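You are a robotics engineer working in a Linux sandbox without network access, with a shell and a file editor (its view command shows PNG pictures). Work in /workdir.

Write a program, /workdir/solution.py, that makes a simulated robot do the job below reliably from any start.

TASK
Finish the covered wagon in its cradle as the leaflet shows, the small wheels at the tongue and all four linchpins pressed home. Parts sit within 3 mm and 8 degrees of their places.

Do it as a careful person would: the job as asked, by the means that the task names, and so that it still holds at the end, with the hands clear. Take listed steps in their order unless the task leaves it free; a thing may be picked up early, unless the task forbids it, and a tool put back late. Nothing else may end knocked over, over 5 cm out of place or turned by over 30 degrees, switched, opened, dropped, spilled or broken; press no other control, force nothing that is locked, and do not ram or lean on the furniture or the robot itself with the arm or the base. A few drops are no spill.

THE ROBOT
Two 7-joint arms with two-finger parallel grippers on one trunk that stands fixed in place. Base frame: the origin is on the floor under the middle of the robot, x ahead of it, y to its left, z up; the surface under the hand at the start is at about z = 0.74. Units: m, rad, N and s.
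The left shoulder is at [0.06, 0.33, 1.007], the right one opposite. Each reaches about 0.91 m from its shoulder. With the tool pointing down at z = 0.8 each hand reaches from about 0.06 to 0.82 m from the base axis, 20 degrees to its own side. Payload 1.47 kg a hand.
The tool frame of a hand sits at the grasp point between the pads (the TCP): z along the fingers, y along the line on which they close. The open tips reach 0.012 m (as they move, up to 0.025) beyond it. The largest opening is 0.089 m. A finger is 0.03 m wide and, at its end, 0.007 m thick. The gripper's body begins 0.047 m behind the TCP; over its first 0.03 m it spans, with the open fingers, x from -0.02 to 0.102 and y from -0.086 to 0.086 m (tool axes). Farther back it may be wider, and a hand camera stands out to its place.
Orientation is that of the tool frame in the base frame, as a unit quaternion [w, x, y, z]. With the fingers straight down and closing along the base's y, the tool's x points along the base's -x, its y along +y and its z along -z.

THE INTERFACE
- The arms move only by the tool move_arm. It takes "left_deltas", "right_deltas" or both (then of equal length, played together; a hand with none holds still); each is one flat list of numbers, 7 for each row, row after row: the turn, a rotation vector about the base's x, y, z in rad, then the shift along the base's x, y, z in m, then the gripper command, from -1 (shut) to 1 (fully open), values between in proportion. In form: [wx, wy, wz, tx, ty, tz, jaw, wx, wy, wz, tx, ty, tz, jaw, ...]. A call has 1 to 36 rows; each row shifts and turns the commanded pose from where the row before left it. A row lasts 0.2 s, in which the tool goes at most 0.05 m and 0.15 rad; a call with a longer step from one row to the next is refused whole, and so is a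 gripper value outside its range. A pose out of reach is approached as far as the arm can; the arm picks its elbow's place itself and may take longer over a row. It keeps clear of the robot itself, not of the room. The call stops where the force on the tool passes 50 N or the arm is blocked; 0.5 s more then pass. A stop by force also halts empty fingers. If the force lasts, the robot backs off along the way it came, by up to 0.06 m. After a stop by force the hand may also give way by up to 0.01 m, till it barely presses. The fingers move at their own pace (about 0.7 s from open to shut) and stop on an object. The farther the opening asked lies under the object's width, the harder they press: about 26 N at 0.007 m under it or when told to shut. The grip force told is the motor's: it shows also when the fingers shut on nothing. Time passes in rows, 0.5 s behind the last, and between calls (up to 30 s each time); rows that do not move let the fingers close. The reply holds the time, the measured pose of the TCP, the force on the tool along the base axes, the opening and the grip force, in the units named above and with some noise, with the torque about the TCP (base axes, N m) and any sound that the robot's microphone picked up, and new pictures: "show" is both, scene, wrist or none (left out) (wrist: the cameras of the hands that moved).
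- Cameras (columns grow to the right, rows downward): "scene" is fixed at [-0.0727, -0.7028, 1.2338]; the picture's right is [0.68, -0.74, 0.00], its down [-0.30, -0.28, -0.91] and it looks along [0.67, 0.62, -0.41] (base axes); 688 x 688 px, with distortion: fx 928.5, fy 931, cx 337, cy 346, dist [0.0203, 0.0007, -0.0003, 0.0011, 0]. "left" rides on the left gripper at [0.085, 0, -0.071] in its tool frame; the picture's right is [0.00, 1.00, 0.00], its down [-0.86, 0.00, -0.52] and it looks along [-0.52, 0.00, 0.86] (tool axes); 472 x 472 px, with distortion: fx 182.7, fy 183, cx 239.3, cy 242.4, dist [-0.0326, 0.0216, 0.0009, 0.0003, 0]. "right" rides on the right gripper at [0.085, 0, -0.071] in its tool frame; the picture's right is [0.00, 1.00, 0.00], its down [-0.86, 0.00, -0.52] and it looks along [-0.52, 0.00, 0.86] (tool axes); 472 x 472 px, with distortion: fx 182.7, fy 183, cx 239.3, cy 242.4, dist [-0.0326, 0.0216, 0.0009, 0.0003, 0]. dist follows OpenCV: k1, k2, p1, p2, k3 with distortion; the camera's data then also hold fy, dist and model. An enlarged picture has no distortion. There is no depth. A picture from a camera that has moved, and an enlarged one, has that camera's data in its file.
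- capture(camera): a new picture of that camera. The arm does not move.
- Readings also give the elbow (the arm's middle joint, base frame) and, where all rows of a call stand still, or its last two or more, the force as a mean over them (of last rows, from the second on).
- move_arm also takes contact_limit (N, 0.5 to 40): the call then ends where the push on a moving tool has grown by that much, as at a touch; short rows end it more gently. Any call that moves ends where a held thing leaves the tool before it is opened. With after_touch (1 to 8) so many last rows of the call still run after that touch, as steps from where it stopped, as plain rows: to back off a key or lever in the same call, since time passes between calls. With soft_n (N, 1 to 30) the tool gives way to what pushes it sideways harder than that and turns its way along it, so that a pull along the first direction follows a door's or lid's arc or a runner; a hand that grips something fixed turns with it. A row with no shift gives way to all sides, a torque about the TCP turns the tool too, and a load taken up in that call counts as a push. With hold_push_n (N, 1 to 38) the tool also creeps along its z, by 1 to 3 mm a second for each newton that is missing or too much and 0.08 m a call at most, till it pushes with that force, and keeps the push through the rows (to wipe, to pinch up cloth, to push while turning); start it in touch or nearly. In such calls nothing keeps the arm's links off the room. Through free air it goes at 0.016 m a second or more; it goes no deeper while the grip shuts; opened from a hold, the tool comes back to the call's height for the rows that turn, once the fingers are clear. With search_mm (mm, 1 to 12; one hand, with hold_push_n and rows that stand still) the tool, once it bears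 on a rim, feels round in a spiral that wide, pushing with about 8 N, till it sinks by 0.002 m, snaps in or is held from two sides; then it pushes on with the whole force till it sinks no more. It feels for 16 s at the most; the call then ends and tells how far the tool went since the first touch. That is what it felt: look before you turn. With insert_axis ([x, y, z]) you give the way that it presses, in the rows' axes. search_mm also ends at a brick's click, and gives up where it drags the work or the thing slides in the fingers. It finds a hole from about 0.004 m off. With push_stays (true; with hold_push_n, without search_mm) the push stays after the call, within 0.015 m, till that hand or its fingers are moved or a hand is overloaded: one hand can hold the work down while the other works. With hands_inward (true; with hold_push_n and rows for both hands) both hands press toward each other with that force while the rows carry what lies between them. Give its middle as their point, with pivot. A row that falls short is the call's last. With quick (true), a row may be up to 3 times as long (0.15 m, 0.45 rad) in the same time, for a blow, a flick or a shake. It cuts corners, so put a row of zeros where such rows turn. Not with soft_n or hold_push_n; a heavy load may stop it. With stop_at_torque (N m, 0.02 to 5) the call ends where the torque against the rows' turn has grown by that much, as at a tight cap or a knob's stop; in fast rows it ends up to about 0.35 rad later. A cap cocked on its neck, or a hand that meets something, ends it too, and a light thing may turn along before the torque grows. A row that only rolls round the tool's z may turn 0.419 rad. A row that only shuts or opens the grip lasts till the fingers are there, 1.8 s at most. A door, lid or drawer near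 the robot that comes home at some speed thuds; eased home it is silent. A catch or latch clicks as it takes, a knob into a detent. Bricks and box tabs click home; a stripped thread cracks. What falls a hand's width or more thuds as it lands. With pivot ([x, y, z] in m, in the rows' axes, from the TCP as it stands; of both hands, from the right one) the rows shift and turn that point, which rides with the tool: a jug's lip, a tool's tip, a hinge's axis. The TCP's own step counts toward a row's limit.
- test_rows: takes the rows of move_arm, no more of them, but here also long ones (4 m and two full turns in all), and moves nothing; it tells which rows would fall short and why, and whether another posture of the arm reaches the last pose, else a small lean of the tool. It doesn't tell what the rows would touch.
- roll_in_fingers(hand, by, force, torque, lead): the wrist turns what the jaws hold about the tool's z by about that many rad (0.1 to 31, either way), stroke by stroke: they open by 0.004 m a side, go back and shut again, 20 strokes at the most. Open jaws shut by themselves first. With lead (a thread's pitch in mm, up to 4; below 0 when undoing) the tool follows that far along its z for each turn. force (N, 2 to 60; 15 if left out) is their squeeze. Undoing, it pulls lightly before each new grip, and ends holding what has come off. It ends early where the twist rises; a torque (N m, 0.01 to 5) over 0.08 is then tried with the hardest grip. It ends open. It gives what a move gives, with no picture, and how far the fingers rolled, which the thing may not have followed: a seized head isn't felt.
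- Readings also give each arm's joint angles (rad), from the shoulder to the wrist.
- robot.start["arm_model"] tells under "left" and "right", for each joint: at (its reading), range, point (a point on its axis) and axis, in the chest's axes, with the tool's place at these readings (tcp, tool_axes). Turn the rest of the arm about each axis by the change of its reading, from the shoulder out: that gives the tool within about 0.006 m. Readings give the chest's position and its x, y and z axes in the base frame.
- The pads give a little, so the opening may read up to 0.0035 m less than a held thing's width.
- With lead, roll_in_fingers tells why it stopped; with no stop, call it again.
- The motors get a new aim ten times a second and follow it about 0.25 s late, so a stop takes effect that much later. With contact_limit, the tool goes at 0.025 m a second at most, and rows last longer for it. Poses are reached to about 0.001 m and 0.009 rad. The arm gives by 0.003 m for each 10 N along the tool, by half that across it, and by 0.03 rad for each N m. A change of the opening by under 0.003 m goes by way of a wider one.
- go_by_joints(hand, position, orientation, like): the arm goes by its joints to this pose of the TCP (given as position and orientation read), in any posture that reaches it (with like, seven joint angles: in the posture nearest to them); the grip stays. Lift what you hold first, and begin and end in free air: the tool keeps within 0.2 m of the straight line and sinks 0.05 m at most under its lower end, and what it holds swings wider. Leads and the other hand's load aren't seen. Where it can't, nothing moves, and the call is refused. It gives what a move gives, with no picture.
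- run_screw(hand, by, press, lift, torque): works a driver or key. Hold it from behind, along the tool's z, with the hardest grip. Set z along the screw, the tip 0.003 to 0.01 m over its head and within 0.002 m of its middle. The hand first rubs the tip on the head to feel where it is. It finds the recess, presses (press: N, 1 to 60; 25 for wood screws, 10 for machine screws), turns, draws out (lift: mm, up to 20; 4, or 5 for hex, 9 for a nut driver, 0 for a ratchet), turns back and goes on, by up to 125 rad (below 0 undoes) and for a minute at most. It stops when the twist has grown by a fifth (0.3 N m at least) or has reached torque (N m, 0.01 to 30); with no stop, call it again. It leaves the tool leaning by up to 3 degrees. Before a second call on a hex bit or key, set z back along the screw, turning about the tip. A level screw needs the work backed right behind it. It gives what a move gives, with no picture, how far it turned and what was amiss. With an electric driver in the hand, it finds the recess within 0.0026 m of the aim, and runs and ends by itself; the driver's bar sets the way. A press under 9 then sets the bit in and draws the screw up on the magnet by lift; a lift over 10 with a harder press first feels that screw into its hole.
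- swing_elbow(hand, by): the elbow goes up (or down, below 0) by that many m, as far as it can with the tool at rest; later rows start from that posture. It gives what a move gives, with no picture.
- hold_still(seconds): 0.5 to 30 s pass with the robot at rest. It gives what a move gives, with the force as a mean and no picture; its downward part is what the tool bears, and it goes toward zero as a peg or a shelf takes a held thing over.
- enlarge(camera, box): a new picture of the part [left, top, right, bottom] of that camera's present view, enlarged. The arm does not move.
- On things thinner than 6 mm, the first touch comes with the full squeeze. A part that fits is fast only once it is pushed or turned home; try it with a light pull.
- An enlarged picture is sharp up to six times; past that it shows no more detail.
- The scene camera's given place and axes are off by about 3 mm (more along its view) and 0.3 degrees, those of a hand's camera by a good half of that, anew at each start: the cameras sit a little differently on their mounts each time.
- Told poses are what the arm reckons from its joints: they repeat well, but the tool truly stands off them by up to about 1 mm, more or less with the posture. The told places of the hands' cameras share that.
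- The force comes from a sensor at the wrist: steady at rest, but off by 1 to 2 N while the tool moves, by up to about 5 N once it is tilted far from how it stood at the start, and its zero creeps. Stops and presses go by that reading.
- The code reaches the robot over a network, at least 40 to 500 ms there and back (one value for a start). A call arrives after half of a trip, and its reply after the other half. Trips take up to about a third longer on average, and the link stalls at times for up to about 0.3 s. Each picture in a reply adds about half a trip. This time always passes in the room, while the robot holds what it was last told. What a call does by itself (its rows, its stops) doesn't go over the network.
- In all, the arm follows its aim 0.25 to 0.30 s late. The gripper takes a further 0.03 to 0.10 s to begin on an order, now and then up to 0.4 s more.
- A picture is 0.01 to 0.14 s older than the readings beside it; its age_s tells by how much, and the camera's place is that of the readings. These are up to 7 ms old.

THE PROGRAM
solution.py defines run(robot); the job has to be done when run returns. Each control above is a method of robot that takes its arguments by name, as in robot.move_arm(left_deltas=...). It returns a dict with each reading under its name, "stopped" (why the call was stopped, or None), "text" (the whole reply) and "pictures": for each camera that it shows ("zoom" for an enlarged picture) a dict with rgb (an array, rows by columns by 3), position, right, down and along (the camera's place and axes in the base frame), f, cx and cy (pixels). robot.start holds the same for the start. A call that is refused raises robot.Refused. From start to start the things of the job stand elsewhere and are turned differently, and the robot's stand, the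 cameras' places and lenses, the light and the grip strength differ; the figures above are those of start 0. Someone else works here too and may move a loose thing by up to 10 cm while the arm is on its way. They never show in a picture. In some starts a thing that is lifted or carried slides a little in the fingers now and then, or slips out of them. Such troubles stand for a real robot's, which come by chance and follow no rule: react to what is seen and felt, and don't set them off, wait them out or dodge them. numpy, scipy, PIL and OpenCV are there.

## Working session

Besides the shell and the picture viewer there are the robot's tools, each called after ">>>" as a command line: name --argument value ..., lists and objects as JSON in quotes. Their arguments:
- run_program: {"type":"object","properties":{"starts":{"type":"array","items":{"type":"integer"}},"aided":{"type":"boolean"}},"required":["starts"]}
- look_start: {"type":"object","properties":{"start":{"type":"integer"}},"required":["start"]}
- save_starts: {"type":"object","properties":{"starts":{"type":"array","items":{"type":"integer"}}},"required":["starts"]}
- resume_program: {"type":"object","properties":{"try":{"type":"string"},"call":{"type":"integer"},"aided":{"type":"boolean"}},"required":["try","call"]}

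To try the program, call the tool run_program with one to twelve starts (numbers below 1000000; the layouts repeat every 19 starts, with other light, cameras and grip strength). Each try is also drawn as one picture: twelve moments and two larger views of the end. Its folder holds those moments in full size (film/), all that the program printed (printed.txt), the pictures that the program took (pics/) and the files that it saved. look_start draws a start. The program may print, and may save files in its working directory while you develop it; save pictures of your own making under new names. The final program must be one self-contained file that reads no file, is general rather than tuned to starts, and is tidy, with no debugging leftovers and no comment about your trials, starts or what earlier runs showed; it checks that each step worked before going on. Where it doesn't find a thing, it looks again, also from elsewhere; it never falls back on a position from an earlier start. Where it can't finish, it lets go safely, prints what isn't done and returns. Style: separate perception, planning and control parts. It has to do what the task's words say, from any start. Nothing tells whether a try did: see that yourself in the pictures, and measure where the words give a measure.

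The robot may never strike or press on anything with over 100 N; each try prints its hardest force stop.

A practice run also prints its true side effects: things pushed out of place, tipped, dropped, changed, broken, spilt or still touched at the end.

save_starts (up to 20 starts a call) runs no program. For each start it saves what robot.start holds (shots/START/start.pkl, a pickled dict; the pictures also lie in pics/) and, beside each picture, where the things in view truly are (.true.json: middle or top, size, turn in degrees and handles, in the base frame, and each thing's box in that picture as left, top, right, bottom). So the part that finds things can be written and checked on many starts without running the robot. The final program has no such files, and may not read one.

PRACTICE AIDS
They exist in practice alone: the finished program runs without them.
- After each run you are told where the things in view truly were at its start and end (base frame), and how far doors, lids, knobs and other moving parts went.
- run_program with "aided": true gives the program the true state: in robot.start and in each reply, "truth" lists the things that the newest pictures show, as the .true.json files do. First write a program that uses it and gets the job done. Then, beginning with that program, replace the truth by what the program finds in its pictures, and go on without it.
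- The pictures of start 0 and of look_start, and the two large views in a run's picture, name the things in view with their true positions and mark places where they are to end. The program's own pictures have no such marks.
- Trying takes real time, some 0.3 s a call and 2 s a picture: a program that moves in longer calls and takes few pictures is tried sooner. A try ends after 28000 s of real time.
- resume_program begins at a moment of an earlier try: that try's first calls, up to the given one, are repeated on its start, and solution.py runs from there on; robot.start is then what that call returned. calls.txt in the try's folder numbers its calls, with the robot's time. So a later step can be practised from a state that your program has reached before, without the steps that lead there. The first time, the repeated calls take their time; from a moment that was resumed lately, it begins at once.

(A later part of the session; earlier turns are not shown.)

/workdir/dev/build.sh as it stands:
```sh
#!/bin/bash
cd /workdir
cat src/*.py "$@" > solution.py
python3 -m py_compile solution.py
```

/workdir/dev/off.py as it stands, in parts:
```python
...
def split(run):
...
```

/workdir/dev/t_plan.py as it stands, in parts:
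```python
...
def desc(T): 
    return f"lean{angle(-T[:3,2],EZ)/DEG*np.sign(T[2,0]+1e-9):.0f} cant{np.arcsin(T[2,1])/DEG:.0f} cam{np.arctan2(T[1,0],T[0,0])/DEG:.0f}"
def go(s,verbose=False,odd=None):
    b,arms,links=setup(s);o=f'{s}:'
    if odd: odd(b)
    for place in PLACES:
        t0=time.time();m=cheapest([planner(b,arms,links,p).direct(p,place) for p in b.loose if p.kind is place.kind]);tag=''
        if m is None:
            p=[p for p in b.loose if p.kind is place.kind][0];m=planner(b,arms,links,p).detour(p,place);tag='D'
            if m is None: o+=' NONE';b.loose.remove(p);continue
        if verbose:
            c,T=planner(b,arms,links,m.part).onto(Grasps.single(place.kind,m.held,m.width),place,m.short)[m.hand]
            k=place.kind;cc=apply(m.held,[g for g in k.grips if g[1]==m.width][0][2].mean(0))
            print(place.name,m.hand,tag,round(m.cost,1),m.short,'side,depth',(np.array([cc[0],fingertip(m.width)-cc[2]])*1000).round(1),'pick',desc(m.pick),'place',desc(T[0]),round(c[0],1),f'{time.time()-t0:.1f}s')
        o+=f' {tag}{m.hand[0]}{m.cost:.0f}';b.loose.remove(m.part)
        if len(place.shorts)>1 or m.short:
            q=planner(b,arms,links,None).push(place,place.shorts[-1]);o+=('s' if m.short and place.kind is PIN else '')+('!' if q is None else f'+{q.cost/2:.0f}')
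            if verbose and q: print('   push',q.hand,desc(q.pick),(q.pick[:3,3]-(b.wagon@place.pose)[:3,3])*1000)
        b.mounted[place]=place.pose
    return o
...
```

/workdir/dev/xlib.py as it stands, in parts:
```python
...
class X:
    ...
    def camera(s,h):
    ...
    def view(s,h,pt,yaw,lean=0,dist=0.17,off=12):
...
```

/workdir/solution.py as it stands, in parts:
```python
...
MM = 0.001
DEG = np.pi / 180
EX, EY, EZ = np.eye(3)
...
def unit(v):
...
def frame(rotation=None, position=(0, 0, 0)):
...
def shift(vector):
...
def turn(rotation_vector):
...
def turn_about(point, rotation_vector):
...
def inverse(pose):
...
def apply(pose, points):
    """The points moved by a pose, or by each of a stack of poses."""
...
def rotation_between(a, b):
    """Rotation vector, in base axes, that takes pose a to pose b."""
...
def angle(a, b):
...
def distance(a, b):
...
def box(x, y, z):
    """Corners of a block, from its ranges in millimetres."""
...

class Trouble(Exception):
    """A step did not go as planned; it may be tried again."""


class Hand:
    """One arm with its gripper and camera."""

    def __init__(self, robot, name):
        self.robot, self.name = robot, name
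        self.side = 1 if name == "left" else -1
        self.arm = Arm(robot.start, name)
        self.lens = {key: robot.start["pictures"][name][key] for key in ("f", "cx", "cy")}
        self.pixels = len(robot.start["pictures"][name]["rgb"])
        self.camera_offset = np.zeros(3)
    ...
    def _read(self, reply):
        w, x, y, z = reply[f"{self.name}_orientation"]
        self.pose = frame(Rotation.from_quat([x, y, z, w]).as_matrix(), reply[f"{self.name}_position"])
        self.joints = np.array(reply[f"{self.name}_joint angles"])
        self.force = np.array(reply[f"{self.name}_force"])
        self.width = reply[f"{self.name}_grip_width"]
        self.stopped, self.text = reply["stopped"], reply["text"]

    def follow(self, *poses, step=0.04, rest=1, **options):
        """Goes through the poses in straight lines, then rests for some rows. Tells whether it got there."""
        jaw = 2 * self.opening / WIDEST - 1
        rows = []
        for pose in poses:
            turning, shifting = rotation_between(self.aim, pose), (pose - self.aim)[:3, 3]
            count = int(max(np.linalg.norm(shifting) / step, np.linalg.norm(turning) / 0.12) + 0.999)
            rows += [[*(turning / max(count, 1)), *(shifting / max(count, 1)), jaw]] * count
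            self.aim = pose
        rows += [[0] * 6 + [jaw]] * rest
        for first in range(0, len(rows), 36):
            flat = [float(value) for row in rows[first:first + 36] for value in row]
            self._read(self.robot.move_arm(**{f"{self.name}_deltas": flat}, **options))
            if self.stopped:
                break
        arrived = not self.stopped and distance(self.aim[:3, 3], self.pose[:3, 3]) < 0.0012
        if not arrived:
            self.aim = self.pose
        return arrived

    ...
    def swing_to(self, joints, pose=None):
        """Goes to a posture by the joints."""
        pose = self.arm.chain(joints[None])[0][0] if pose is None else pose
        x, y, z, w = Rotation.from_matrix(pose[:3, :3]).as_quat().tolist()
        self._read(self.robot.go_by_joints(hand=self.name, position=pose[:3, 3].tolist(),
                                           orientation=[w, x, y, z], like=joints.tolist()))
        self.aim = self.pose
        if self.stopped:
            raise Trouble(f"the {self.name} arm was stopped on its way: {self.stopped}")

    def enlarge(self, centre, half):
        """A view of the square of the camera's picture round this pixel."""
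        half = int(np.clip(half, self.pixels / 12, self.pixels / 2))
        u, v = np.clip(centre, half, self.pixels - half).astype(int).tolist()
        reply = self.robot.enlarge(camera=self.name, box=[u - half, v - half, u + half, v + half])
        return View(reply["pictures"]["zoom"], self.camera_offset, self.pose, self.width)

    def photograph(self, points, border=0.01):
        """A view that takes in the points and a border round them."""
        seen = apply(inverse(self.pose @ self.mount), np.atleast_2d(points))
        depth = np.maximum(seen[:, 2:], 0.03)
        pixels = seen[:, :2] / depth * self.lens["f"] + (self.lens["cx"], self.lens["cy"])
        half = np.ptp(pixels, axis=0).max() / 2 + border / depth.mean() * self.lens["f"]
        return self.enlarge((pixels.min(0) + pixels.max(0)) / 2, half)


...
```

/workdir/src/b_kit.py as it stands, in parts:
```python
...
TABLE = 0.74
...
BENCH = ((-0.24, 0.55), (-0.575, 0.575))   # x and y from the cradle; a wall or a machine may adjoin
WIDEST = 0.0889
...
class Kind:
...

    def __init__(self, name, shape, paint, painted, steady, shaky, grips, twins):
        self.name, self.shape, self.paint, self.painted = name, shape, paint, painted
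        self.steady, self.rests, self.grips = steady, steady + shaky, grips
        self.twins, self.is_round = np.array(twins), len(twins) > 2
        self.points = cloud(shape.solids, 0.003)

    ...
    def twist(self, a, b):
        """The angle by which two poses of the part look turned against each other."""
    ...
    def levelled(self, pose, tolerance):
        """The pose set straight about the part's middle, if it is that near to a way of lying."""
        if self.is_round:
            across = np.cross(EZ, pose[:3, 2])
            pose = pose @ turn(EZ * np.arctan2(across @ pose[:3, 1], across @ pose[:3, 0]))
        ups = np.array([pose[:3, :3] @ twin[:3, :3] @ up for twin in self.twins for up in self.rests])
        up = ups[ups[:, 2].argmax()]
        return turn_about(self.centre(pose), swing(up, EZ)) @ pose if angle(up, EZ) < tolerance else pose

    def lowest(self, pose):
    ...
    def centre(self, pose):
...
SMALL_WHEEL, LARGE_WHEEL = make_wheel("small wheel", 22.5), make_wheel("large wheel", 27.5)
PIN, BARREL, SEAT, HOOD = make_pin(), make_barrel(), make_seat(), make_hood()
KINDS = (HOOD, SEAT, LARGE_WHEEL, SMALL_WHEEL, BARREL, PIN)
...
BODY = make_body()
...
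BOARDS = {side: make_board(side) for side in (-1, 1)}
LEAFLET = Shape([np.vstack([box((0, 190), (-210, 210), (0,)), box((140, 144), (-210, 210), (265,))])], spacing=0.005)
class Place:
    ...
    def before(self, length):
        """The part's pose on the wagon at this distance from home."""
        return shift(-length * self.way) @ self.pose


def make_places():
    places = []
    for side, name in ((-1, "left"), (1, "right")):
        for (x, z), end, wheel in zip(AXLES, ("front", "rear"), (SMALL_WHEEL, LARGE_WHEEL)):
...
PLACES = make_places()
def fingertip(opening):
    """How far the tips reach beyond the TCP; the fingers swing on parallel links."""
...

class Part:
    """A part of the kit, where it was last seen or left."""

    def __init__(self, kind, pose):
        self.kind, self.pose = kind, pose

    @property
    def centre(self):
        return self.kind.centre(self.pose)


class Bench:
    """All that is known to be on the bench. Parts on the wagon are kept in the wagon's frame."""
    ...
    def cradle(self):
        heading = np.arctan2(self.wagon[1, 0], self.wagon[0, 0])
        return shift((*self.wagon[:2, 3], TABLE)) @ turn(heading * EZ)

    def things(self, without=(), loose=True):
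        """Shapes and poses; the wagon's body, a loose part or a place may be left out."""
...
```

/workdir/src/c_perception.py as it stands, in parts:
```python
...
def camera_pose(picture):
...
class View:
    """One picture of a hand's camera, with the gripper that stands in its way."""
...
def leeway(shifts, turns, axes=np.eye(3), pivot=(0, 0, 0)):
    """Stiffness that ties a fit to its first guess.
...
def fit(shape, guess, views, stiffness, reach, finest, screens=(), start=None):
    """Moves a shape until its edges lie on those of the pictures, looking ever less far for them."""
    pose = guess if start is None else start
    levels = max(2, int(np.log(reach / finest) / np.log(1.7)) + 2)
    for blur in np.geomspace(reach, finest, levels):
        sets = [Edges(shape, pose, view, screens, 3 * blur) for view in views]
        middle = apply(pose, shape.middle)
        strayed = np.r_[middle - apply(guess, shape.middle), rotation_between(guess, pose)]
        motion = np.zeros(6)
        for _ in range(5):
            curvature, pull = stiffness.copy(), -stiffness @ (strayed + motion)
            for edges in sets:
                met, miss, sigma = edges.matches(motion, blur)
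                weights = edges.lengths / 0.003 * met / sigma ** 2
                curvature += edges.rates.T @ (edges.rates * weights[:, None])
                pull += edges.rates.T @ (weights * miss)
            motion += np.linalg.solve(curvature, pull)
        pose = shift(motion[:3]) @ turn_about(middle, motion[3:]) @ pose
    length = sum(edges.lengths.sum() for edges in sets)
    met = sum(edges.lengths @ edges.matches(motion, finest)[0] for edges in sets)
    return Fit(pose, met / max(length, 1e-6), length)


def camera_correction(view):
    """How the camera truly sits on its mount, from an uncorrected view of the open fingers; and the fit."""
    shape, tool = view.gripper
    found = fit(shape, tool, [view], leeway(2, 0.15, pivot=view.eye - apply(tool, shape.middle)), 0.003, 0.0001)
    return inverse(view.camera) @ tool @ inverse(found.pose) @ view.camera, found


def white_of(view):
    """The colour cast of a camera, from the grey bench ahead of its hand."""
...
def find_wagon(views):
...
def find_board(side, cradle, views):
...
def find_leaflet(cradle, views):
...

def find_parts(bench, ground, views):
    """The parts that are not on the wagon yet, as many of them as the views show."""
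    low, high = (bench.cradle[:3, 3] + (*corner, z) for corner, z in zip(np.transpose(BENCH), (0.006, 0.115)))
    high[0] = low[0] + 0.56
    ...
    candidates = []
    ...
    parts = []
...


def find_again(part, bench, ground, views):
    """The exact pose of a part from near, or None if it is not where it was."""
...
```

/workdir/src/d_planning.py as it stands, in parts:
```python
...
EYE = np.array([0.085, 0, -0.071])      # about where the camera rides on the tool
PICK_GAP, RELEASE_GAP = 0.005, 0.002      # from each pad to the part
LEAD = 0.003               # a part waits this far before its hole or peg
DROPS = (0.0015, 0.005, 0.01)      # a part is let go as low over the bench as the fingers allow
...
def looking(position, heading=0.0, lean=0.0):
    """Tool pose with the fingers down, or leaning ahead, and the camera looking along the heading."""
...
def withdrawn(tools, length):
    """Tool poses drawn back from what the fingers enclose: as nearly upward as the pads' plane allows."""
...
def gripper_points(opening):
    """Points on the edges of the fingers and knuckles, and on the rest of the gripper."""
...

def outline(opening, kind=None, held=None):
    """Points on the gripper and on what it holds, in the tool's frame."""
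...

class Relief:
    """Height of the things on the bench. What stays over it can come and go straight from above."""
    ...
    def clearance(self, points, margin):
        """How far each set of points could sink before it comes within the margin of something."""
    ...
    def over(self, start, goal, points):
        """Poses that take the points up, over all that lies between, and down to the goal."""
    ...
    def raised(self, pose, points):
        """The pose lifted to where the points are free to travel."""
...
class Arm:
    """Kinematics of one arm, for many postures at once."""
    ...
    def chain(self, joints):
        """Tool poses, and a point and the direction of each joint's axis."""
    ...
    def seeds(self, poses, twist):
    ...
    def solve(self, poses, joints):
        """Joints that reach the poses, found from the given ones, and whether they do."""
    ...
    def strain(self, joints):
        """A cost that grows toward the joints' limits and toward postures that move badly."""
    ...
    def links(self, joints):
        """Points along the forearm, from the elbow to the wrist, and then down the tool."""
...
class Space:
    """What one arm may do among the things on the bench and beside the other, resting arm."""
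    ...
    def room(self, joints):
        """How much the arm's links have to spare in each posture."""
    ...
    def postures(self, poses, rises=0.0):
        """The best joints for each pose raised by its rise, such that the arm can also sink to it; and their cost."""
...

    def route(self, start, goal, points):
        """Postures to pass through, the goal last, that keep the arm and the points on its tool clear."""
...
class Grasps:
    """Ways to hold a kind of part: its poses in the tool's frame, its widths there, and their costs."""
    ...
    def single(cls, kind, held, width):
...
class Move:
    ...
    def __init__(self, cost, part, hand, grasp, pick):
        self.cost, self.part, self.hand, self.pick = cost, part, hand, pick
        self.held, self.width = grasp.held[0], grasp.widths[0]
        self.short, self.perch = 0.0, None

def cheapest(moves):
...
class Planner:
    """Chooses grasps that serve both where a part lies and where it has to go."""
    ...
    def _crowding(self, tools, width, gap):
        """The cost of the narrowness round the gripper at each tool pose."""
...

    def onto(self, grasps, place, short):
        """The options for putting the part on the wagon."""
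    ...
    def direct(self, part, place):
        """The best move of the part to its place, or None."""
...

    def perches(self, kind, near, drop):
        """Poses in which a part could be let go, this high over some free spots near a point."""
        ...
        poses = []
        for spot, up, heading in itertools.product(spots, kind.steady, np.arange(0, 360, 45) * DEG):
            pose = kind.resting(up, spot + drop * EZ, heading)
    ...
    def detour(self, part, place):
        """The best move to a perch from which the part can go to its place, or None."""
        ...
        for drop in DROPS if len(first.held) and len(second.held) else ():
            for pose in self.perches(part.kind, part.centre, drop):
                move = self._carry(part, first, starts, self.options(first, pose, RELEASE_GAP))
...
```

```bash
cd /workdir; python3 - <<'E'
p='src/c_perception.py';s=open(p).read()
s=s.replace("zip(np.transpose(BENCH), (0.006, 0.115))","zip(np.transpose(BENCH), (0.006, 0.135))")
s+='''

def find_body(bench, views, screens=()):
    """The wagon's body from near; it may have shifted or tipped a little in its cradle."""
    screens = bench.things(without=[BODY]) + list(screens)
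    return fit(BODY, bench.wagon, views, leeway((1.5, 1.5, 1), (1.5, 1, 0.7)), 0.002, 0.00015, screens)


def find_held(kind, held, view):
    """The fit of a part in the fingers, which keep it in their plane but may have let it slide."""
    tool = view.gripper[1]
    guess, axes = tool @ held, tool[:3, :3]
    firm = fit(kind.shape, guess, [view], leeway((0.4, 0.15, 0.4), (1, 1.5, 1), axes), 0.001, 0.00012)
    down = unit(axes[:, 1] * axes[2, 1] - EZ)
    starts = [shift(slide * down) @ turn_about(kind.centre(guess), pitch * axes[:, 1]) @ guess
              for slide, pitch in ((0, 0), (0.003, 0), (0.007, 0), (0, 0.2), (0, -0.2))]
    slid = max((fit(kind.shape, start, [view], leeway((2, 0.2, 2), (2, 8, 2), axes), 0.002, 0.00012)
                for start in starts), key=lambda found: found.support)
    return slid if slid.support > firm.support + 0.08 else firm


def find_mounted(bench, place, short, views):
    """The fit of a part on its peg or in its hole, where it is expected this far from home."""
    shape, way = place.kind.shape, np.abs(place.way)
    screens = bench.things(without=[place])
    stiffness = leeway(0.4 + 3 * way, 2, bench.wagon[:3, :3])
    fits = [fit(shape, bench.wagon @ place.before(length), views, stiffness, 0.0015, 0.0002, screens)
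            for length in (short, 0, 0.3 * place.stroke, 0.6 * place.stroke)]
    return max(fits, key=lambda found: found.support)
'''
open(p,'w').write(s)

p='src/b_kit.py';s=open(p).read()
s=s.replace('''        if self.is_round:
            across = np.cross(EZ, pose[:3, 2])
''','''        across = np.cross(EZ, pose[:3, 2])
        if self.is_round and np.linalg.norm(across) > 0.5:
''')
s=s.replace('''        return shift(-length * self.way) @ self.pose
''','''        return shift(-length * self.way) @ self.pose

    def remaining(self, pose):
        """How far a part in this pose on the wagon still has to go."""
        return float((self.kind.centre(self.pose) - self.kind.centre(pose)) @ self.way)
''')
open(p,'w').write(s)

p='src/d_planning.py';s=open(p).read()
s=s.replace('''    def onto(self, grasps''','''    def nearest(self, grasp, pose, tool, gap):
        """The tool pose for a single grasp on a part in this pose that is turned least from a given one.

        None if it is turned much or too crowded.
        """
        tools = pose @ grasp.kind.twins @ inverse(grasp.held[0])
        cosines = (np.einsum("nij,ij->n", tools[:, :3, :3], tool[:3, :3]) - 1) / 2
        best = tools[cosines.argmax()]
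        usable = cosines.max() > np.cos(20 * DEG) and np.isfinite(self._crowding(best[None], grasp.widths[0], gap)[0])
        return best if usable else None

    def onto(self, grasps''')
s=s.replace('''        self.cost, self.part, self.hand, self.pick = cost, part, hand, pick
        self.held, self.width = grasp.held[0], grasp.widths[0]
''','''        self.cost, self.part, self.hand, self.grasp, self.pick = cost, part, hand, grasp, pick
''')
s=s.replace('''    def perches(self, kind, near, drop):''','''    def perches(self, kind, near, drop, ups):''').replace("itertools.product(spots, kind.steady, np","itertools.product(spots, ups, np")
s=s.replace("self.perches(part.kind, part.centre, drop):","self.perches(part.kind, part.centre, drop, part.kind.steady):")
s+='''
    def set_down(self, hand, grasp, part):
        """The tool pose in which to let go of a held part: where it came from, or else on some free spot."""
        kind = part.kind
        choices = itertools.chain([[shift(0.0005 * EZ) @ part.pose]],
                                  (self.perches(kind, part.centre, drop, ups)
                                   for ups in (kind.steady, kind.rests) for drop in DROPS))
        for poses in choices:
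            options = [self.options(grasp, pose, RELEASE_GAP)[hand] for pose in poses]
            costs, tools = min(options, key=lambda option: option[0][0], default=([np.inf], None))
            if np.isfinite(costs[0]):
                return tools[0]
        return None
'''
open(p,'w').write(s)
p='dev/t_plan.py';s=open(p).read()
s=s.replace("Grasps.single(place.kind,m.held,m.width)","m.grasp").replace("m.held","m.grasp.held[0]").replace("m.width","m.grasp.widths[0]")
open(p,'w').write(s)
E
cat > src/e_control.py <<'E'


# ======================================================================================
# Control
# ======================================================================================

ATTEMPTS = 12              # steps and retries for one place
SQUEEZE = 0.008            # the fingers are told to shut by this much more than the part's width


class Trouble(Exception):
    """A step did not go as planned; it may be tried again."""


class Hand:
    """One arm with its gripper and camera."""

    def __init__(self, robot, name):
        self.robot, self.name = robot, name
        self.side = 1 if name == "left" else -1
        self.arm = Arm(robot.start, name)
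        self.lens = {key: robot.start["pictures"][name][key] for key in ("f", "cx", "cy")}
        self.pixels = len(robot.start["pictures"][name]["rgb"])
        self.correction, self.trust, self.white = np.eye(4), 0, np.ones(3)
        self.part = self.grasp = None
        self._read(robot.start)
        self.aim, self.opening = self.pose, min(self.width, WIDEST)
        self.mount = inverse(self.pose) @ camera_pose(robot.start["pictures"][name])
        self.park = self.posture(looking((0.28, 0.33 * self.side, 1.32), np.pi))

    def posture(self, pose):
        return self.arm.solve(pose[None], self.arm.seeds(pose[None], 0))[0][0]

    def _read(self, reply):
        w, x, y, z = reply[f"{self.name}_orientation"]
        self.pose = frame(Rotation.from_quat([x, y, z, w]).as_matrix(), reply[f"{self.name}_position"])
        self.joints = np.array(reply[f"{self.name}_joint angles"])
        self.force = np.array(reply[f"{self.name}_force"])
        self.width = reply[f"{self.name}_grip_width"]
        self.stopped, self.snapped = reply["stopped"], "snap" in reply["text"]

    def _check(self):
        """Raises if the last motion was cut short or has cost the hand its part."""
        if self.stopped:
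            self.aim = self.pose
        if self.grasp and self.width < self.grasp.widths[0] - 0.003:
            name, self.part, self.grasp = self.part.kind.name, None, None
            raise Trouble(f"the {name} slipped out of the fingers")
        if self.stopped:
            raise Trouble(f"the {self.name} arm was stopped: {self.stopped}")

    def follow(self, *poses, step=0.04, rest=1, **options):
        """Goes through the poses in straight lines, then rests for some rows."""
        jaw = 2 * self.opening / WIDEST - 1
        rows = []
        for pose in poses:
            turning, shifting = rotation_between(self.aim, pose), (pose - self.aim)[:3, 3]
            count = int(max(np.linalg.norm(shifting) / step, np.linalg.norm(turning) / 0.12) + 0.999)
            rows += [[*(turning / max(count, 1)), *(shifting / max(count, 1)), jaw]] * count
            self.aim = pose
        rows += [[0] * 6 + [jaw]] * rest
        for first in range(0, len(rows), 36):
            flat = [float(value) for row in rows[first:first + 36] for value in row]
            self._read(self.robot.move_arm(**{f"{self.name}_deltas": flat}, **options))
            self._check()
        if self.miss(self.aim) > 0.006:
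            self.aim = self.pose

    def miss(self, pose):
        return distance(pose[:3, 3], self.pose[:3, 3])

    def settle(self, pose):
        """Corrects the hand, in free air, until it stands as near to the pose as the arm can."""
        for _ in range(3):
            if self.miss(pose) > 0.0006 or np.linalg.norm(rotation_between(pose, self.pose)) > 0.012:
                self.aim = self.pose
                self.follow(pose)
        if self.miss(pose) > 0.0015:
            raise Trouble(f"the {self.name} arm falls short of its goal")

    def open_to(self, opening):
        opening = float(np.clip(opening, 0, WIDEST))
        if opening != self.opening:
            self.opening = opening
            self.follow()

    def swing_to(self, joints):
        """Goes to a posture by the joints."""
        pose = self.arm.chain(joints[None])[0][0]
        x, y, z, w = Rotation.from_matrix(pose[:3, :3]).as_quat().tolist()
        self._read(self.robot.go_by_joints(hand=self.name, position=pose[:3, 3].tolist(),
                                           orientation=[w, x, y, z], like=joints.tolist()))
        self.aim = pose if self.miss(pose) < 0.0015 else self.pose
        self._check()

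    def outline(self):
        return outline(self.width, self.grasp)

    def enlarge(self, centre, half):
        """A view of the square of the camera's picture round this pixel."""
        half = int(np.clip(half, self.pixels / 12, self.pixels / 2))
        u, v = np.clip(centre, half, self.pixels - half).astype(int).tolist()
        reply = self.robot.enlarge(camera=self.name, box=[u - half, v - half, u + half, v + half])
        return View(reply["pictures"]["zoom"], self.correction, self.pose, self.width, self.white)

    def photograph(self, points, border):
        """A view that takes in the points and a border round them."""
        seen = apply(inverse(self.pose @ self.mount), np.atleast_2d(points))
        depth = np.maximum(seen[:, 2:], 0.03)
        pixels = seen[:, :2] / depth * self.lens["f"] + (self.lens["cx"], self.lens["cy"])
        half = np.ptp(pixels, axis=0).max() / 2 + border / depth.mean() * self.lens["f"]
        return self.enlarge((pixels.min(0) + pixels.max(0)) / 2, half)

    def calibrate(self):
        """Finds how the camera sits from the open fingers, unless that is well known already."""
        if self.trust < 0.75:
            self.open_to(WIDEST)
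            tips = box((-16, 16), (-51, 51), fingertip(WIDEST) / MM + np.array([-20, 0]))
            correction, found = camera_correction(self.photograph(apply(self.pose, tips), 0.004))
            if found.support > max(self.trust, 0.4):
                self.correction, self.trust = self.correction @ correction, found.support


class Pilot:
    """Takes the hands about the bench. One hand works at a time while the other waits high above."""

    def __init__(self, hands, bench):
        self.hands, self.bench, self.active = hands, bench, None

    def relief(self, *without, loose=True):
        return Relief(self.bench.cradle, self.bench.things(without, loose))

    def space(self, hand, relief):
        other = next(other for other in self.hands if other is not hand)
        return Space(hand.arm, relief, other.arm.links(other.park[None])[0])

    def planner(self, *without):
        relief = self.relief(*without)
        hands = sorted(self.hands, key=lambda hand: hand is not self.active)
        return Planner(self.bench, relief, {hand: self.space(hand, relief) for hand in hands})

    def lift(self, hand):
        """Draws the hand back from what it encloses and up to where it can travel."""
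        relief, points = self.relief(), hand.outline()
        if relief.raised(hand.aim, points)[2, 3] > hand.aim[2, 3] + 0.001:
            back = withdrawn(hand.aim, 0.02)
            hand.follow(back, step=0.008, rest=0)
            hand.follow(relief.raised(back, points))

    def _swing(self, hand, joints, relief):
        route = self.space(hand, relief).route(hand.joints, joints, hand.outline())
        if route is None:
            raise Trouble(f"no free way for the {hand.name} arm")
        for posture in route:
            hand.swing_to(posture)

    def park(self):
        if self.active:
            self.lift(self.active)
            self._swing(self.active, self.active.park, self.relief())
            self.active = None

    def glide(self, hand, pose):
        """Takes the hand a short way, over whatever lies between."""
        hand.follow(*self.relief().over(hand.aim, pose, hand.outline()))

    def hover(self, hand, pose, rise):
        """Takes the hand at least so high above a pose, in a posture from which it can sink to it."""
        if hand is not self.active:
            self.park()
            self.active = hand
        relief = self.relief()
        above = relief.raised(shift(rise * EZ) @ pose, hand.outline())
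        space = self.space(hand, relief)
        if not space.can_glide(hand.joints, hand.pose, above, pose):
            joints, cost = space.postures(pose[None], min(above[2, 3] - pose[2, 3], Planner.RISE))
            if not np.isfinite(cost[0]):
                raise Trouble(f"the {hand.name} arm cannot reach its goal")
            higher, reached = hand.arm.solve(above[None], joints)
            self.lift(hand)
            self._swing(hand, (higher if reached[0] else joints)[0], relief)
        self.glide(hand, above)


class Surveyor:
    """Takes the pictures from which the bench is known."""

    STATIONS = ((-0.1, 0.25, 0), (0.04, 0.25, 0), (-0.03, 0.14, 90), (-0.03, 0.35, -90))     # x, y, heading
    SHIFTS = ((0, 0, 0), (0.03, -0.08, 25), (-0.03, 0.07, -25))

    def __init__(self, pilot):
        self.pilot, self.bench, self.rounds = pilot, pilot.bench, 0

    @staticmethod
    def discover(hands):
        """The bench with the wagon and the leaflet, from high above."""
        for x, y, lean in ((0.45, 0.2, 10), (0.38, 0.22, 25), (0.5, 0.25, 0)):
            views = []
            for hand in hands:
                hand.swing_to(hand.posture(looking((x, y * hand.side, 1.08), 15 * DEG * hand.side, lean * DEG)))
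                hand.follow()
            for hand in hands:
                hand.calibrate()
                views.append(hand.enlarge((hand.pixels / 2,) * 2, hand.pixels / 2))
                views[-1].white = hand.white = white_of(views[-1])
            wagon = find_wagon(views)
            if wagon.support > 0.25:
                break
        for hand in hands:
            hand.swing_to(hand.park)
        if wagon.support <= 0.25:
            raise Trouble("the wagon was not found")
        bench = Bench(wagon.pose)
        bench.wagon = bench.cradle
        bench.furniture = [(LEAFLET, on_table(find_leaflet(bench.cradle, views).pose))]
        return bench

    def _tour(self, offset):
        """Views of the whole bench from some stations over each half of it."""
        views = []
        for hand in sorted(self.pilot.hands, key=lambda hand: hand is not self.pilot.active):
            for x, y, heading in np.add(self.STATIONS, offset):
                spot = apply(self.bench.cradle, (x, y * hand.side, 0.24))
                poses = np.array([looking(spot - 0.25 * lean * EX, heading * DEG * hand.side) for lean in (0, 0.15, 0.3)])
                costs = self.pilot.space(hand, self.pilot.relief()).postures(poses)[1]
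                if np.isfinite(costs).any():
                    self.pilot.hover(hand, poses[np.isfinite(costs).argmax()], 0)
                    hand.open_to(WIDEST)
                    hand.calibrate()
                    views += [hand.enlarge(np.multiply((u, 0.32), hand.pixels), 0.265 * hand.pixels) for u in (0.3, 0.715)]
        return views

    def survey(self):
        """Finds the loose parts anew; while some are missing it looks again from elsewhere."""
        bench, views = self.bench, []
        for _ in self.SHIFTS:
            views += self._tour(self.SHIFTS[self.rounds % len(self.SHIFTS)])
            self.rounds += 1
            for side, board in BOARDS.items():
                if all(shape is not board for shape, _ in bench.furniture):
                    found = find_board(side, bench.cradle, views)
                    bench.furniture += [(board, on_table(found.pose))] if found.support > 0.3 else []
            bench.loose = find_parts(bench, self.pilot.relief(loose=False), views)
            if len(bench.loose) + len(bench.mounted) == len(PLACES):
                break

    def look_at_part(self, hand, part, pick):
        """Finds a loose part exactly, from over the spot where the hand will take it and from beside that."""
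        self.pilot.hover(hand, withdrawn(pick, 0.02), 0.03)
        hand.open_to(WIDEST)
        border, above = 1.7 * part.kind.shape.radius + 0.008, hand.aim
        views = [hand.photograph(part.centre, border)]
        aside = 0.06 * above[:3, 1] * np.sign(above[:3, 1] @ (np.array([0.4, 0, 0]) - above[:3, 3]) or 1)
        self.pilot.glide(hand, self.pilot.relief().raised(shift(aside + 0.02 * EZ) @ above, hand.outline()))
        views.append(hand.photograph(part.centre, border))
        pose = find_again(part, self.bench, self.pilot.relief(loose=False), views)
        if pose is None:
            raise Lost(f"the {part.kind.name} is not where it was seen")
        part.pose = pose

    def look_at_wagon(self, hand, place, earlier=()):
        """Finds the wagon's body exactly, round a place. Gives the views."""
        span = np.array([place.kind.centre(place.before(length)) for length in (0, place.stroke)])
        span = np.vstack([span, span[0] * (0.6, 0.3, 1)])
        views = [*earlier, hand.photograph(apply(self.bench.wagon, span), place.kind.shape.radius + 0.02)]
        load = [(hand.part.kind.shape, view.gripper[1] @ hand.grasp.held[0]) for view in views if hand.grasp]
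        found = find_body(self.bench, views, load)
        if found.support < 0.25:
            raise Trouble("the wagon does not show clearly")
        self.bench.wagon = found.pose
        return views

    def look_in_hand(self, hand):
        """Finds how the part truly sits in the fingers."""
        kind, held = hand.part.kind, hand.grasp.held[0]
        found = find_held(kind, held, hand.photograph(apply(hand.pose @ held, kind.shape.corners), 0.006))
        if found.support < 0.25:
            raise Trouble(f"the {kind.name} does not sit in the fingers as it should")
        hand.grasp = Grasps.single(kind, inverse(hand.pose) @ found.pose, hand.grasp.widths[0])

    def look_at_place(self, hand, place):
        """Finds how far a part on the wagon is from home."""
        views = self.look_at_wagon(hand, place)
        found = find_mounted(self.bench, place, place.remaining(self.bench.mounted[place]), views)
        if found.support < 0.25:
            del self.bench.mounted[place]
            raise Lost(f"the {place.name} is not in its place")
        self.bench.mounted[place] = inverse(self.bench.wagon) @ found.pose


class Assembler:
    """Brings the parts to the wagon one by one."""

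    def __init__(self, pilot, surveyor):
        self.pilot, self.surveyor, self.bench = pilot, surveyor, pilot.bench
        self.pressed = set()

    def is_home(self, place):
        if place not in self.bench.mounted:
            return False
        remaining = place.remaining(self.bench.mounted[place])
        if place.kind in PUSHED:
            return place in self.pressed and remaining < 0.0015
        return remaining < 0.002

    def mount(self, place):
        """Works on one place until its part is home. Tells whether it is."""
        stale = False
        for _ in range(ATTEMPTS):
            try:
                self.free_hand()
                if self.is_home(place):
                    return True
                if stale:
                    self.surveyor.survey()
                    stale = False
                if place in self.bench.mounted and place.kind in PUSHED:
                    self.push_home(place)
                else:
                    self.bring(place)
            except Trouble as trouble:
                print(f"{place.name}: {trouble}")
                stale = True
        return self.is_home(place)

    def choose(self, place):
        parts = [part for part in self.bench.loose if part.kind is place.kind]
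        planners = {part: self.pilot.planner(part) for part in parts}
        move = (cheapest(planner.direct(part, place) for part, planner in planners.items())
                or cheapest(planner.detour(part, place) for part, planner in planners.items()))
        if not move:
            raise Trouble(f"no {place.kind.name} was found that can be brought")
        return move

    def bring(self, place):
        """Takes a part to the place, or a step nearer to it."""
        if place in self.bench.mounted:
            self.bench.loose.append(Part(place.kind, self.bench.wagon @ self.bench.mounted.pop(place)))
        move = self.choose(place)
        self.surveyor.look_at_part(move.hand, move.part, move.pick)
        move.pick = self.pilot.planner(move.part).nearest(move.grasp, move.part.pose, move.pick, PICK_GAP)
        if move.pick is None:
            return
        self.pick(move)
        if move.perch is None:
            self.put_on(move.hand, place, move.short)
        else:
            self.perch(move.hand, move.perch)

    def pick(self, move):
        hand, width, before = move.hand, move.grasp.widths[0], withdrawn(move.pick, 0.02)
        self.pilot.hover(hand, before, 0.01)
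        hand.open_to(width + 2 * PICK_GAP)
        hand.follow(before, move.pick, step=0.005, contact_limit=6)
        hand.settle(move.pick)
        hand.open_to(width - SQUEEZE)
        if abs(hand.width - width + 0.0005) > 0.002:
            raise Lost(f"the fingers did not close on the {move.part.kind.name}")
        error = (inverse(hand.pose) @ move.pick)[:3, 3] * (1, 0, 1)
        hand.part, hand.grasp = move.part, Grasps.single(move.part.kind, shift(error) @ move.grasp.held[0], width)
        self.bench.loose.remove(move.part)
        self.pilot.lift(hand)

    def release(self, hand):
        """Opens the fingers a little and draws them away."""
        width, hand.part, hand.grasp = hand.width, None, None
        hand.open_to(width + 2 * RELEASE_GAP + 0.0005)
        self.pilot.lift(hand)

    def lower(self, hand, tool):
        """Sets the held part down on the bench from this tool pose."""
        part, before = hand.part, withdrawn(tool, 0.02)
        self.pilot.hover(hand, before, 0.01)
        try:
            hand.follow(before, tool, step=0.003, contact_limit=4)
        except Trouble:
            if not hand.grasp or hand.miss(tool) > 0.006:
                raise
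        pose = part.kind.levelled(hand.pose @ hand.grasp.held[0], 15 * DEG)
        drop = self.pilot.relief().clearance(apply(pose, part.kind.points), 0)
        self.bench.loose.append(Part(part.kind, shift(-max(drop, 0) * EZ) @ pose))
        self.release(hand)

    def perch(self, hand, pose):
        self.surveyor.look_in_hand(hand)
        costs, tools = self.pilot.planner().options(hand.grasp, pose, RELEASE_GAP)[hand]
        if np.isfinite(costs[0]):
            self.lower(hand, tools[0])

    def free_hand(self):
        """After trouble: sets down what the hand still holds, or opens it, and lifts it clear."""
        hand = self.pilot.active
        if hand and hand.grasp:
            self.pilot.lift(hand)
            tool = self.pilot.planner().set_down(hand, hand.grasp, hand.part)
            if tool is None:
                raise Trouble(f"no room to set the {hand.part.kind.name} down")
            self.lower(hand, tool)
        elif hand:
            if hand.width > hand.opening + 0.002:
                hand.open_to(hand.width + 2 * RELEASE_GAP)
            self.pilot.lift(hand)

    def goal(self, hand, place, short, tool):
        """The tool pose, near a given one, that holds the part so far from home."""
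        goal = self.pilot.planner().nearest(hand.grasp, self.bench.wagon @ place.before(short), tool, RELEASE_GAP)
        if goal is None:
            raise Trouble(f"the {place.kind.name} sits badly in the fingers")
        return goal

    def put_on(self, hand, place, short):
        """Carries the held part to the wagon, measures both, and puts it on."""
        costs, goals = self.pilot.planner().onto(hand.grasp, place, short)[hand]
        if not np.isfinite(costs[0]):
            raise Trouble(f"the {place.kind.name} cannot go on as it is held")
        length = place.stroke - short + LEAD
        way = self.bench.wagon[:3, :3] @ place.way
        self.pilot.hover(hand, shift(-length * way) @ goals[0], 0.035)
        self.surveyor.look_in_hand(hand)
        views = self.surveyor.look_at_wagon(hand, place)
        goal = self.goal(hand, place, short, goals[0])
        near = shift(-(length + 0.003) * way) @ goal
        hand.follow(shift((hand.aim - near)[2, 3] * EZ) @ near, rest=0)
        hand.follow(near, step=0.005, contact_limit=6)
        self.surveyor.look_in_hand(hand)
        self.surveyor.look_at_wagon(hand, place, views)
        self.insert(hand, place, self.goal(hand, place, short, goal), short)
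        self.bench.mounted[place] = place.before(short)
        self.release(hand)
        if not short:
            self.surveyor.look_at_place(hand, place)

    def insert(self, hand, place, goal, short):
        """Feeds the part on; where it meets the rim, draws it back and tries a little aside."""
        way = self.bench.wagon[:3, :3] @ place.way
        sight = hand.pose[:3, :3] @ (hand.grasp.held[0][:3, 3] - EYE)
        across = unit(np.cross(way, sight))
        back = -way * (place.stroke - short + LEAD)
        for a, b in ((0, 0), (1, 0), (-1, 0), (0, 1), (0, -1), (2, 0), (-2, 0), (1, 1), (-1, -1), (1, -1), (-1, 1)):
            aim = shift(0.0011 * (a * np.cross(across, way) + b * across)) @ goal
            hand.follow(shift(back) @ aim, rest=3)
            hand.settle(shift(back) @ aim)
            if self.feed(hand, place, aim, way, short):
                return
            hand.follow(shift(back) @ aim, step=0.005)
        raise Trouble(f"the {place.kind.name} does not go on")

    def feed(self, hand, place, goal, way, short):
        """Advances step by step and gives way to side forces. Tells whether the part got to the goal."""
        snaps = place.kind is PIN and not short
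        hand.follow(rest=3)
        zero, start = hand.force, hand.aim
        push, side = 0.0, np.zeros(3)
        for _ in range(40):
            left = (goal - hand.pose)[:3, 3] @ way
            depth = place.stroke - short - left
            if left < (-0.004 if snaps else 0.0002):
                return True
            if push > resistance(place.kind, depth):
                return left < 0.002 or (place.kind is PIN and depth > 0.006)
            step = min(0.001 if depth < 0.003 else 0.002, 0.002 if snaps else left + 0.0003)
            astray = (hand.aim - start)[:3, 3] + side * 0.00015 * (np.linalg.norm(side) > 0.6)
            along = astray @ way
            astray -= along * way
            astray *= min(1, 0.002 / max(np.linalg.norm(astray), 1e-9))
            hand.follow(shift(astray + (along + step) * way) @ start, rest=3)
            push = (zero - hand.force) @ way
            side = hand.force - zero + push * way
            if hand.snapped and place.kind is PIN:
                self.pressed.add(place)
                return True
        return False

    def push_home(self, place):
        """Pushes a wheel or a pin the rest of the way with the fingers."""
        short = max(0, place.remaining(self.bench.mounted[place]))
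        move = self.pilot.planner(place).push(place, short)
        if not move:
            raise Trouble(f"the {place.name} cannot be reached")
        hand, way = move.hand, self.bench.wagon[:3, :3] @ place.way
        self.pilot.hover(hand, shift(-(short + LEAD) * way) @ move.pick, 0.045)
        hand.open_to(WIDEST)
        wagon = self.bench.wagon
        self.surveyor.look_at_place(hand, place)
        goal = self.bench.wagon @ inverse(wagon) @ move.pick
        start = shift(-(max(0, place.remaining(self.bench.mounted[place])) + LEAD + 0.001) * way) @ goal
        hand.open_to(move.grasp.widths[0])
        hand.follow(shift((hand.aim - start)[2, 3] * EZ) @ start, rest=0)
        hand.follow(start, step=0.005, contact_limit=6)
        hand.settle(start)
        hand.follow(rest=3)
        zero = hand.force
        for _ in range(30):
            left = (goal - hand.pose)[:3, 3] @ way
            hand.follow(shift((0.003 if left > 0.006 else 0.001) * way) @ hand.aim, rest=3)
            if (zero - hand.force) @ way > PUSHED[place.kind] or hand.snapped or left < -0.005:
                self.pressed.add(place)
                break
        self.bench.mounted[place] = place.pose
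        hand.follow(shift(-0.006 * way) @ hand.aim, step=0.005, rest=0)
        hand.follow(self.pilot.relief().raised(shift(0.04 * EZ) @ hand.aim, hand.outline()))
        hand.open_to(WIDEST)
        self.surveyor.look_at_place(hand, place)


def resistance(kind, depth):
    """The most force (N) that a part needs at this depth if it is going on properly."""
    if kind is PIN:
        return 5 if depth < 0.006 else PUSHED[PIN]
    return 2.5


def run(robot):
    hands = [Hand(robot, "right"), Hand(robot, "left")]
    pilot = Pilot(hands, Surveyor.discover(hands))
    surveyor = Surveyor(pilot)
    surveyor.survey()
    assembler = Assembler(pilot, surveyor)
    for place in PLACES:
        if not assembler.mount(place):
            print("not done:", place.name)
            break
    assembler.free_hand()
    pilot.park()
E
python3 - <<'E'
p='/workdir/src/e_control.py';s=open(p).read()
s=s.replace('''class Hand:''','''class Lost(Trouble):
    """A part is not where it was thought to be."""


class Hand:''',1)
s=s.replace('''

class Trouble(''','''PUSHED = {SMALL_WHEEL: 3, LARGE_WHEEL: 3, PIN: 13}      # parts that are pushed home, and how hard (N)


class Trouble(''',1).replace("width\n\nPUSHED","width\nPUSHED")
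open(p,'w').write(s)
p='/workdir/src/d_planning.py';s=open(p).read()
old=s[s.index('def outline('):s.index('class Relief:')]
s=s.replace(old,'''def outline(opening, grasp=None):
    """Points on the gripper and on what it holds, in the tool's frame."""
    load = [apply(grasp.held[0], grasp.kind.points)] if grasp else []
    return np.vstack([*gripper_points(round(opening, 3)), *load])


''')
s=s.replace('''    def route(self, start''','''    def can_glide(self, joints, start, *goals):
        """Whether the arm can pass at ease from its posture through some near poses."""
        if distance(start[:3, 3], goals[0][:3, 3]) > 0.15 or np.linalg.norm(rotation_between(start, goals[0])) > 0.5:
            return False
        ends, reached = self.arm.solve(np.array(goals), np.tile(joints, (len(goals), 1)))
        return bool(reached.all() and np.abs(ends - joints).max() < 1 and self.room(ends).min() > 0
                    and self.arm.strain(ends).max() < self.postures(goals[-1][None], Planner.RISE)[1][0] + 0.7)

    def route(self, start''')
open(p,'w').write(s)
p='/workdir/src/b_kit.py';s=open(p).read()
s=s.replace('''        heading = np.arctan2(self.wagon[1, 0], self.wagon[0, 0])
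        return shift((*self.wagon[:2, 3], TABLE)) @ turn(heading * EZ)
''','''        return on_table(self.wagon)
''')
s=s.replace('''class Part:''','''def on_table(pose):
    """The nearest pose that stands level on the table."""
    return shift((*pose[:2, 3], TABLE)) @ turn(np.arctan2(pose[1, 0], pose[0, 0]) * EZ)


class Part:''')
open(p,'w').write(s)
E
cat > dev/rec.py <<'E'


# ---- development only: records every view and logs the steps ----
import pickle, time, inspect, traceback, builtins
np.set_printoptions(precision=1, suppress=True, linewidth=200, floatmode='fixed')
_log = open('log.txt', 'w', buffering=1); _t0 = time.time(); _G = dict(n=0, calls=0, truth={})
def log(*a): builtins.print(*a, file=_log)
def print(*a): builtins.print(*a); log('!!', *a)
def _d6(a, b, c=np.zeros(3), R=np.eye(3)):
    return str(R.T @ (apply(a, c) - apply(b, c)) * 1000) + str(R.T @ rotation_between(b, a) / DEG)
def _desc(T): return f"lean{angle(-T[:3,2],EZ)/DEG*np.sign(T[2,0]+1e-9):.0f} cant{np.arcsin(T[2,1])/DEG:.0f} cam{np.arctan2(T[1,0],T[0,0])/DEG:.0f}"
_view_init = View.__init__
def _recording(self, picture, correction, tool, opening, white):
    self.number = _G['n']; _G['n'] += 1
    pickle.dump(dict(picture=picture, offset=correction, tool=tool, opening=opening, white=white, by=[f.function for f in inspect.stack(0)[2:6]]), open(f"v{self.number:03d}.pkl", "wb"))
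    _view_init(self, picture, correction, tool, opening, white)
View.__init__ = _recording
def _state(b):
    return dict(wagon=b.wagon, furniture=[([LEAFLET, BOARDS[-1], BOARDS[1]].index(s), p) for s, p in b.furniture], loose=[(KINDS.index(p.kind), p.pose) for p in b.loose], mounted={PLACES.index(k): v for k, v in b.mounted.items()})
def _wrap(name, after, owner=None):
    f = getattr(owner, name) if owner else globals()[name]
    def g(*a, **k):
        r = f(*a, **k); after(r, *a, **k); return r
    setattr(owner, name, g) if owner else globals().__setitem__(name, g)
_cases = []
def _case(**k): _cases.append(k); pickle.dump(_cases, open('cases.pkl', 'wb'))
def _ns(views): return [v.number for v in views]
def _rel(p): return (p - _G['bench'].cradle[:3, 3]) * 1000
def a(r, bench, ground, views):
    _case(f='parts', bench=_state(bench), views=_ns(views), out=[(KINDS.index(p.kind), p.pose) for p in r])
    log('PARTS', _ns(views)[0], _ns(views)[-1], *[f"{p.kind.name[:2]}{_rel(p.centre).round().astype(int)}t{angle(p.pose[:3,2],EZ)/DEG:.0f}" for p in r])
_wrap('find_parts', a)
def a(r, self, spot, *known): _G['merit'] = r[1]
_wrap('examine', a, PartSearch)
def a(r, part, bench, ground, views):
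    _case(f='again', bench=_state(bench), part=bench.loose.index(part), views=_ns(views), out=r)
    log('  again', _ns(views), f"m{_G['merit']:.2f}", None if r is None else _d6(r, part.pose, part.kind.shape.middle) + f' low{(part.kind.lowest(r)-TABLE)*1e3:.1f} tw{part.kind.twist(r,part.pose)/DEG:.0f}')
_wrap('find_again', a)
def a(r, bench, views, screens=()):
    _case(f='body', bench=_state(bench), views=_ns(views), screens=[([k.shape for k in KINDS].index(s), p) for s, p in screens], out=r.pose)
    log('  body', _ns(views), f's{r.support:.2f} L{r.length*1e3:.0f}', _d6(r.pose, _G['C'], 0.06 * EZ))
_wrap('find_body', a)
def a(r, kind, held, view):
    T = view.gripper[1]; _case(f='held', kind=KINDS.index(kind), held=held, views=[view.number], out=r.pose)
    log('  held', view.number, f's{r.support:.2f} L{r.length*1e3:.0f}', _d6(r.pose, T @ held, kind.shape.middle, T[:3, :3]))
_wrap('find_held', a)
def a(r, bench, place, short, views):
    _case(f='mounted', bench=_state(bench), place=PLACES.index(place), short=short, views=_ns(views), out=r.pose)
    log('  mounted', _ns(views), f's{r.support:.2f} L{r.length*1e3:.0f}', _d6(r.pose, bench.wagon @ place.pose, place.kind.shape.middle))
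_wrap('find_mounted', a)
def a(r, view): log('calib', view.number, f's{r[1].support:.2f}', _d6(r[0], np.eye(4)))
_wrap('camera_correction', a)
def a(r, self, hands, bench): _G['bench'] = bench; _G['C'] = bench.cradle; log('cradle', bench.cradle[:3, 3] * 1000)
_wrap('__init__', a, Pilot)
def a(m, self, place):
    log(f"{place.name} [call {_G['calls']}, {time.time()-_t0:.0f}s] {m.hand.name} c{m.cost:.1f} short{m.short*1e3:.0f} {'PERCH ' if m.perch is not None else ''}{_desc(m.pick)} held", apply(m.grasp.held[0], m.part.kind.shape.middle) * 1000, 'at', _rel(m.part.centre))
_wrap('choose', a, Assembler)
_follow = Hand.follow
def follow(self, *poses, **k):
    try: _follow(self, *poses, **k)
    finally:
        f = inspect.currentframe().f_back
        if f.f_code.co_name in ('feed', 'push_home') and 'zero' in f.f_locals and k.get('rest') == 3:
            L = f.f_locals; F = self.force - L['zero']; p = -F @ L['way']
            _log.write(f" {(L['goal']-self.pose)[:3,3]@L['way']*1e3:.1f}:{p:.1f}/{np.linalg.norm(F+p*L['way']):.1f}" + ('SNAP' if self.snapped else ''))
        elif self.snapped: log('  snap in', f.f_code.co_name)
Hand.follow = follow
def a(r, self, hand, place, goal, way, short): log('', r, _desc(goal), 'off', (hand.pose - goal)[:3, 3] * 1000)
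_wrap('feed', a, Assembler)
_run = run
def run(robot):
    class Counting:
        def __getattr__(s, n):
            v = getattr(robot, n)
            if n in ('start', 'Refused'): return v
            def g(**k):
                _G['calls'] += 1; r = v(**k)
                if r.get('stopped'): log('  STOP', _G['calls'], n, r['stopped'])
                for line in r['text'].split('\n'):
                    if 'heard' in line and 'snap' not in line: log('  ', _G['calls'], line)
                return r
            return g
    try: _run(Counting())
    except BaseException: log(traceback.format_exc()); builtins.print(traceback.format_exc()[-400:])
    log('END', _G['calls'], round(time.time() - _t0))
E
dev/build.sh dev/rec.py; python3 -m pyflakes solution.py 2>/dev/null | grep -v "redefinition" | head
```

```text
(no output)
```

>>> run_program --starts '[5]'

```text
start 5: the program ran to its end; ended at 480 s after 342 calls; force stops 0; side effects: none; picture: runs/010_start5/film.png
truly, at the start (base frame, m): small wagon wheel middle [0.382, 0.09, 0.772], turned 2.0 degrees; large wagon wheel middle [0.472, 0.09, 0.777], turned 179.0 degrees; water barrel middle [0.595, 0.294, 0.754], turned -102.0 degrees; wagon seat middle [0.272, -0.052, 0.758], turned -145.0 degrees; small wagon wheel middle [0.393, -0.28, 0.772], turned -12.0 degrees; large wagon wheel middle [0.48, -0.302, 0.777], turned 165.0 degrees; water barrel middle [0.357, -0.315, 0.763], turned 179.0 degrees; wagon hood middle [0.52, -0.474, 0.776], turned 42.0 degrees; linchpin middle [0.324, 0.219, 0.753], turned -111.0 degrees; linchpin middle [0.417, 0.224, 0.762], turned 90.0 degrees; linchpin middle [0.406, -0.312, 0.762], turned 19.0 degrees; linchpin middle [0.521,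 -0.349, 0.762], turned 11.0 degrees; seat and wheel board middle [0.43, 0.16, 0.753], turned -90.0 degrees; wagon body middle [0.439, -0.085, 0.803], turned -90.0 degrees; wagon cradle middle [0.45, -0.085, 0.781], turned -90.0 degrees; hood and wheel board middle [0.422, -0.359, 0.753], turned -104.0 degrees
truly, at the end (base frame, m): small wagon wheel middle [0.4, -0.123, 0.784], turned 180.0 degrees; large wagon wheel middle [0.495, -0.123, 0.789], turned 0.0 degrees; water barrel middle [0.595, 0.294, 0.754], turned -102.0 degrees; wagon seat middle [0.272, -0.052, 0.758], turned -145.0 degrees; small wagon wheel middle [0.393, -0.28, 0.772], turned -12.0 degrees; large wagon wheel middle [0.48, -0.302, 0.777], turned 165.0 degrees; water barrel middle [0.357, -0.315, 0.763], turned 179.0 degrees; wagon hood middle [0.52, -0.474, 0.776], turned 42.0 degrees; linchpin middle [0.324, 0.219, 0.753], turned -111.0 degrees; linchpin middle [0.4, -0.138, 0.791], turned -71.0 degrees; linchpin middle [0.406, -0.312, 0.762], turned 19.0 degrees; linchpin middle [0.584, -0.337, 0.746], turned -82.0 degrees
truly, parts that move: mitre lock knob turns from 0 (shut) to 120 (open) degrees: -0 at the start, -0 to -0 on the way, -0 at the end; mitre gauge head turns from 0 (shut) to 60 (open) degrees: -0 at the start, -0 to -0 on the way, -0 at the end
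left front linchpin: the linchpin does not sit in the fingers as it should
left rear linchpin: the linchpin does not sit in the fingers as it should
left rear linchpin: no free way for the left arm
left rear linchpin: no free way for the left arm
left rear linchpin: no free way for the left arm
left rear linchpin: no free way for the left arm
left rear linchpin: no free way for the left arm
left rear linchpin: no free way for the left arm
left rear linchpin: no free way for the left arm
left rear linchpin: no free way for the left arm
left rear linchpin: no free way for the left arm
left rear linchpin: no free way for the left arm
left rear linchpin: no free way for the left arm
not done: left rear linchpin
```

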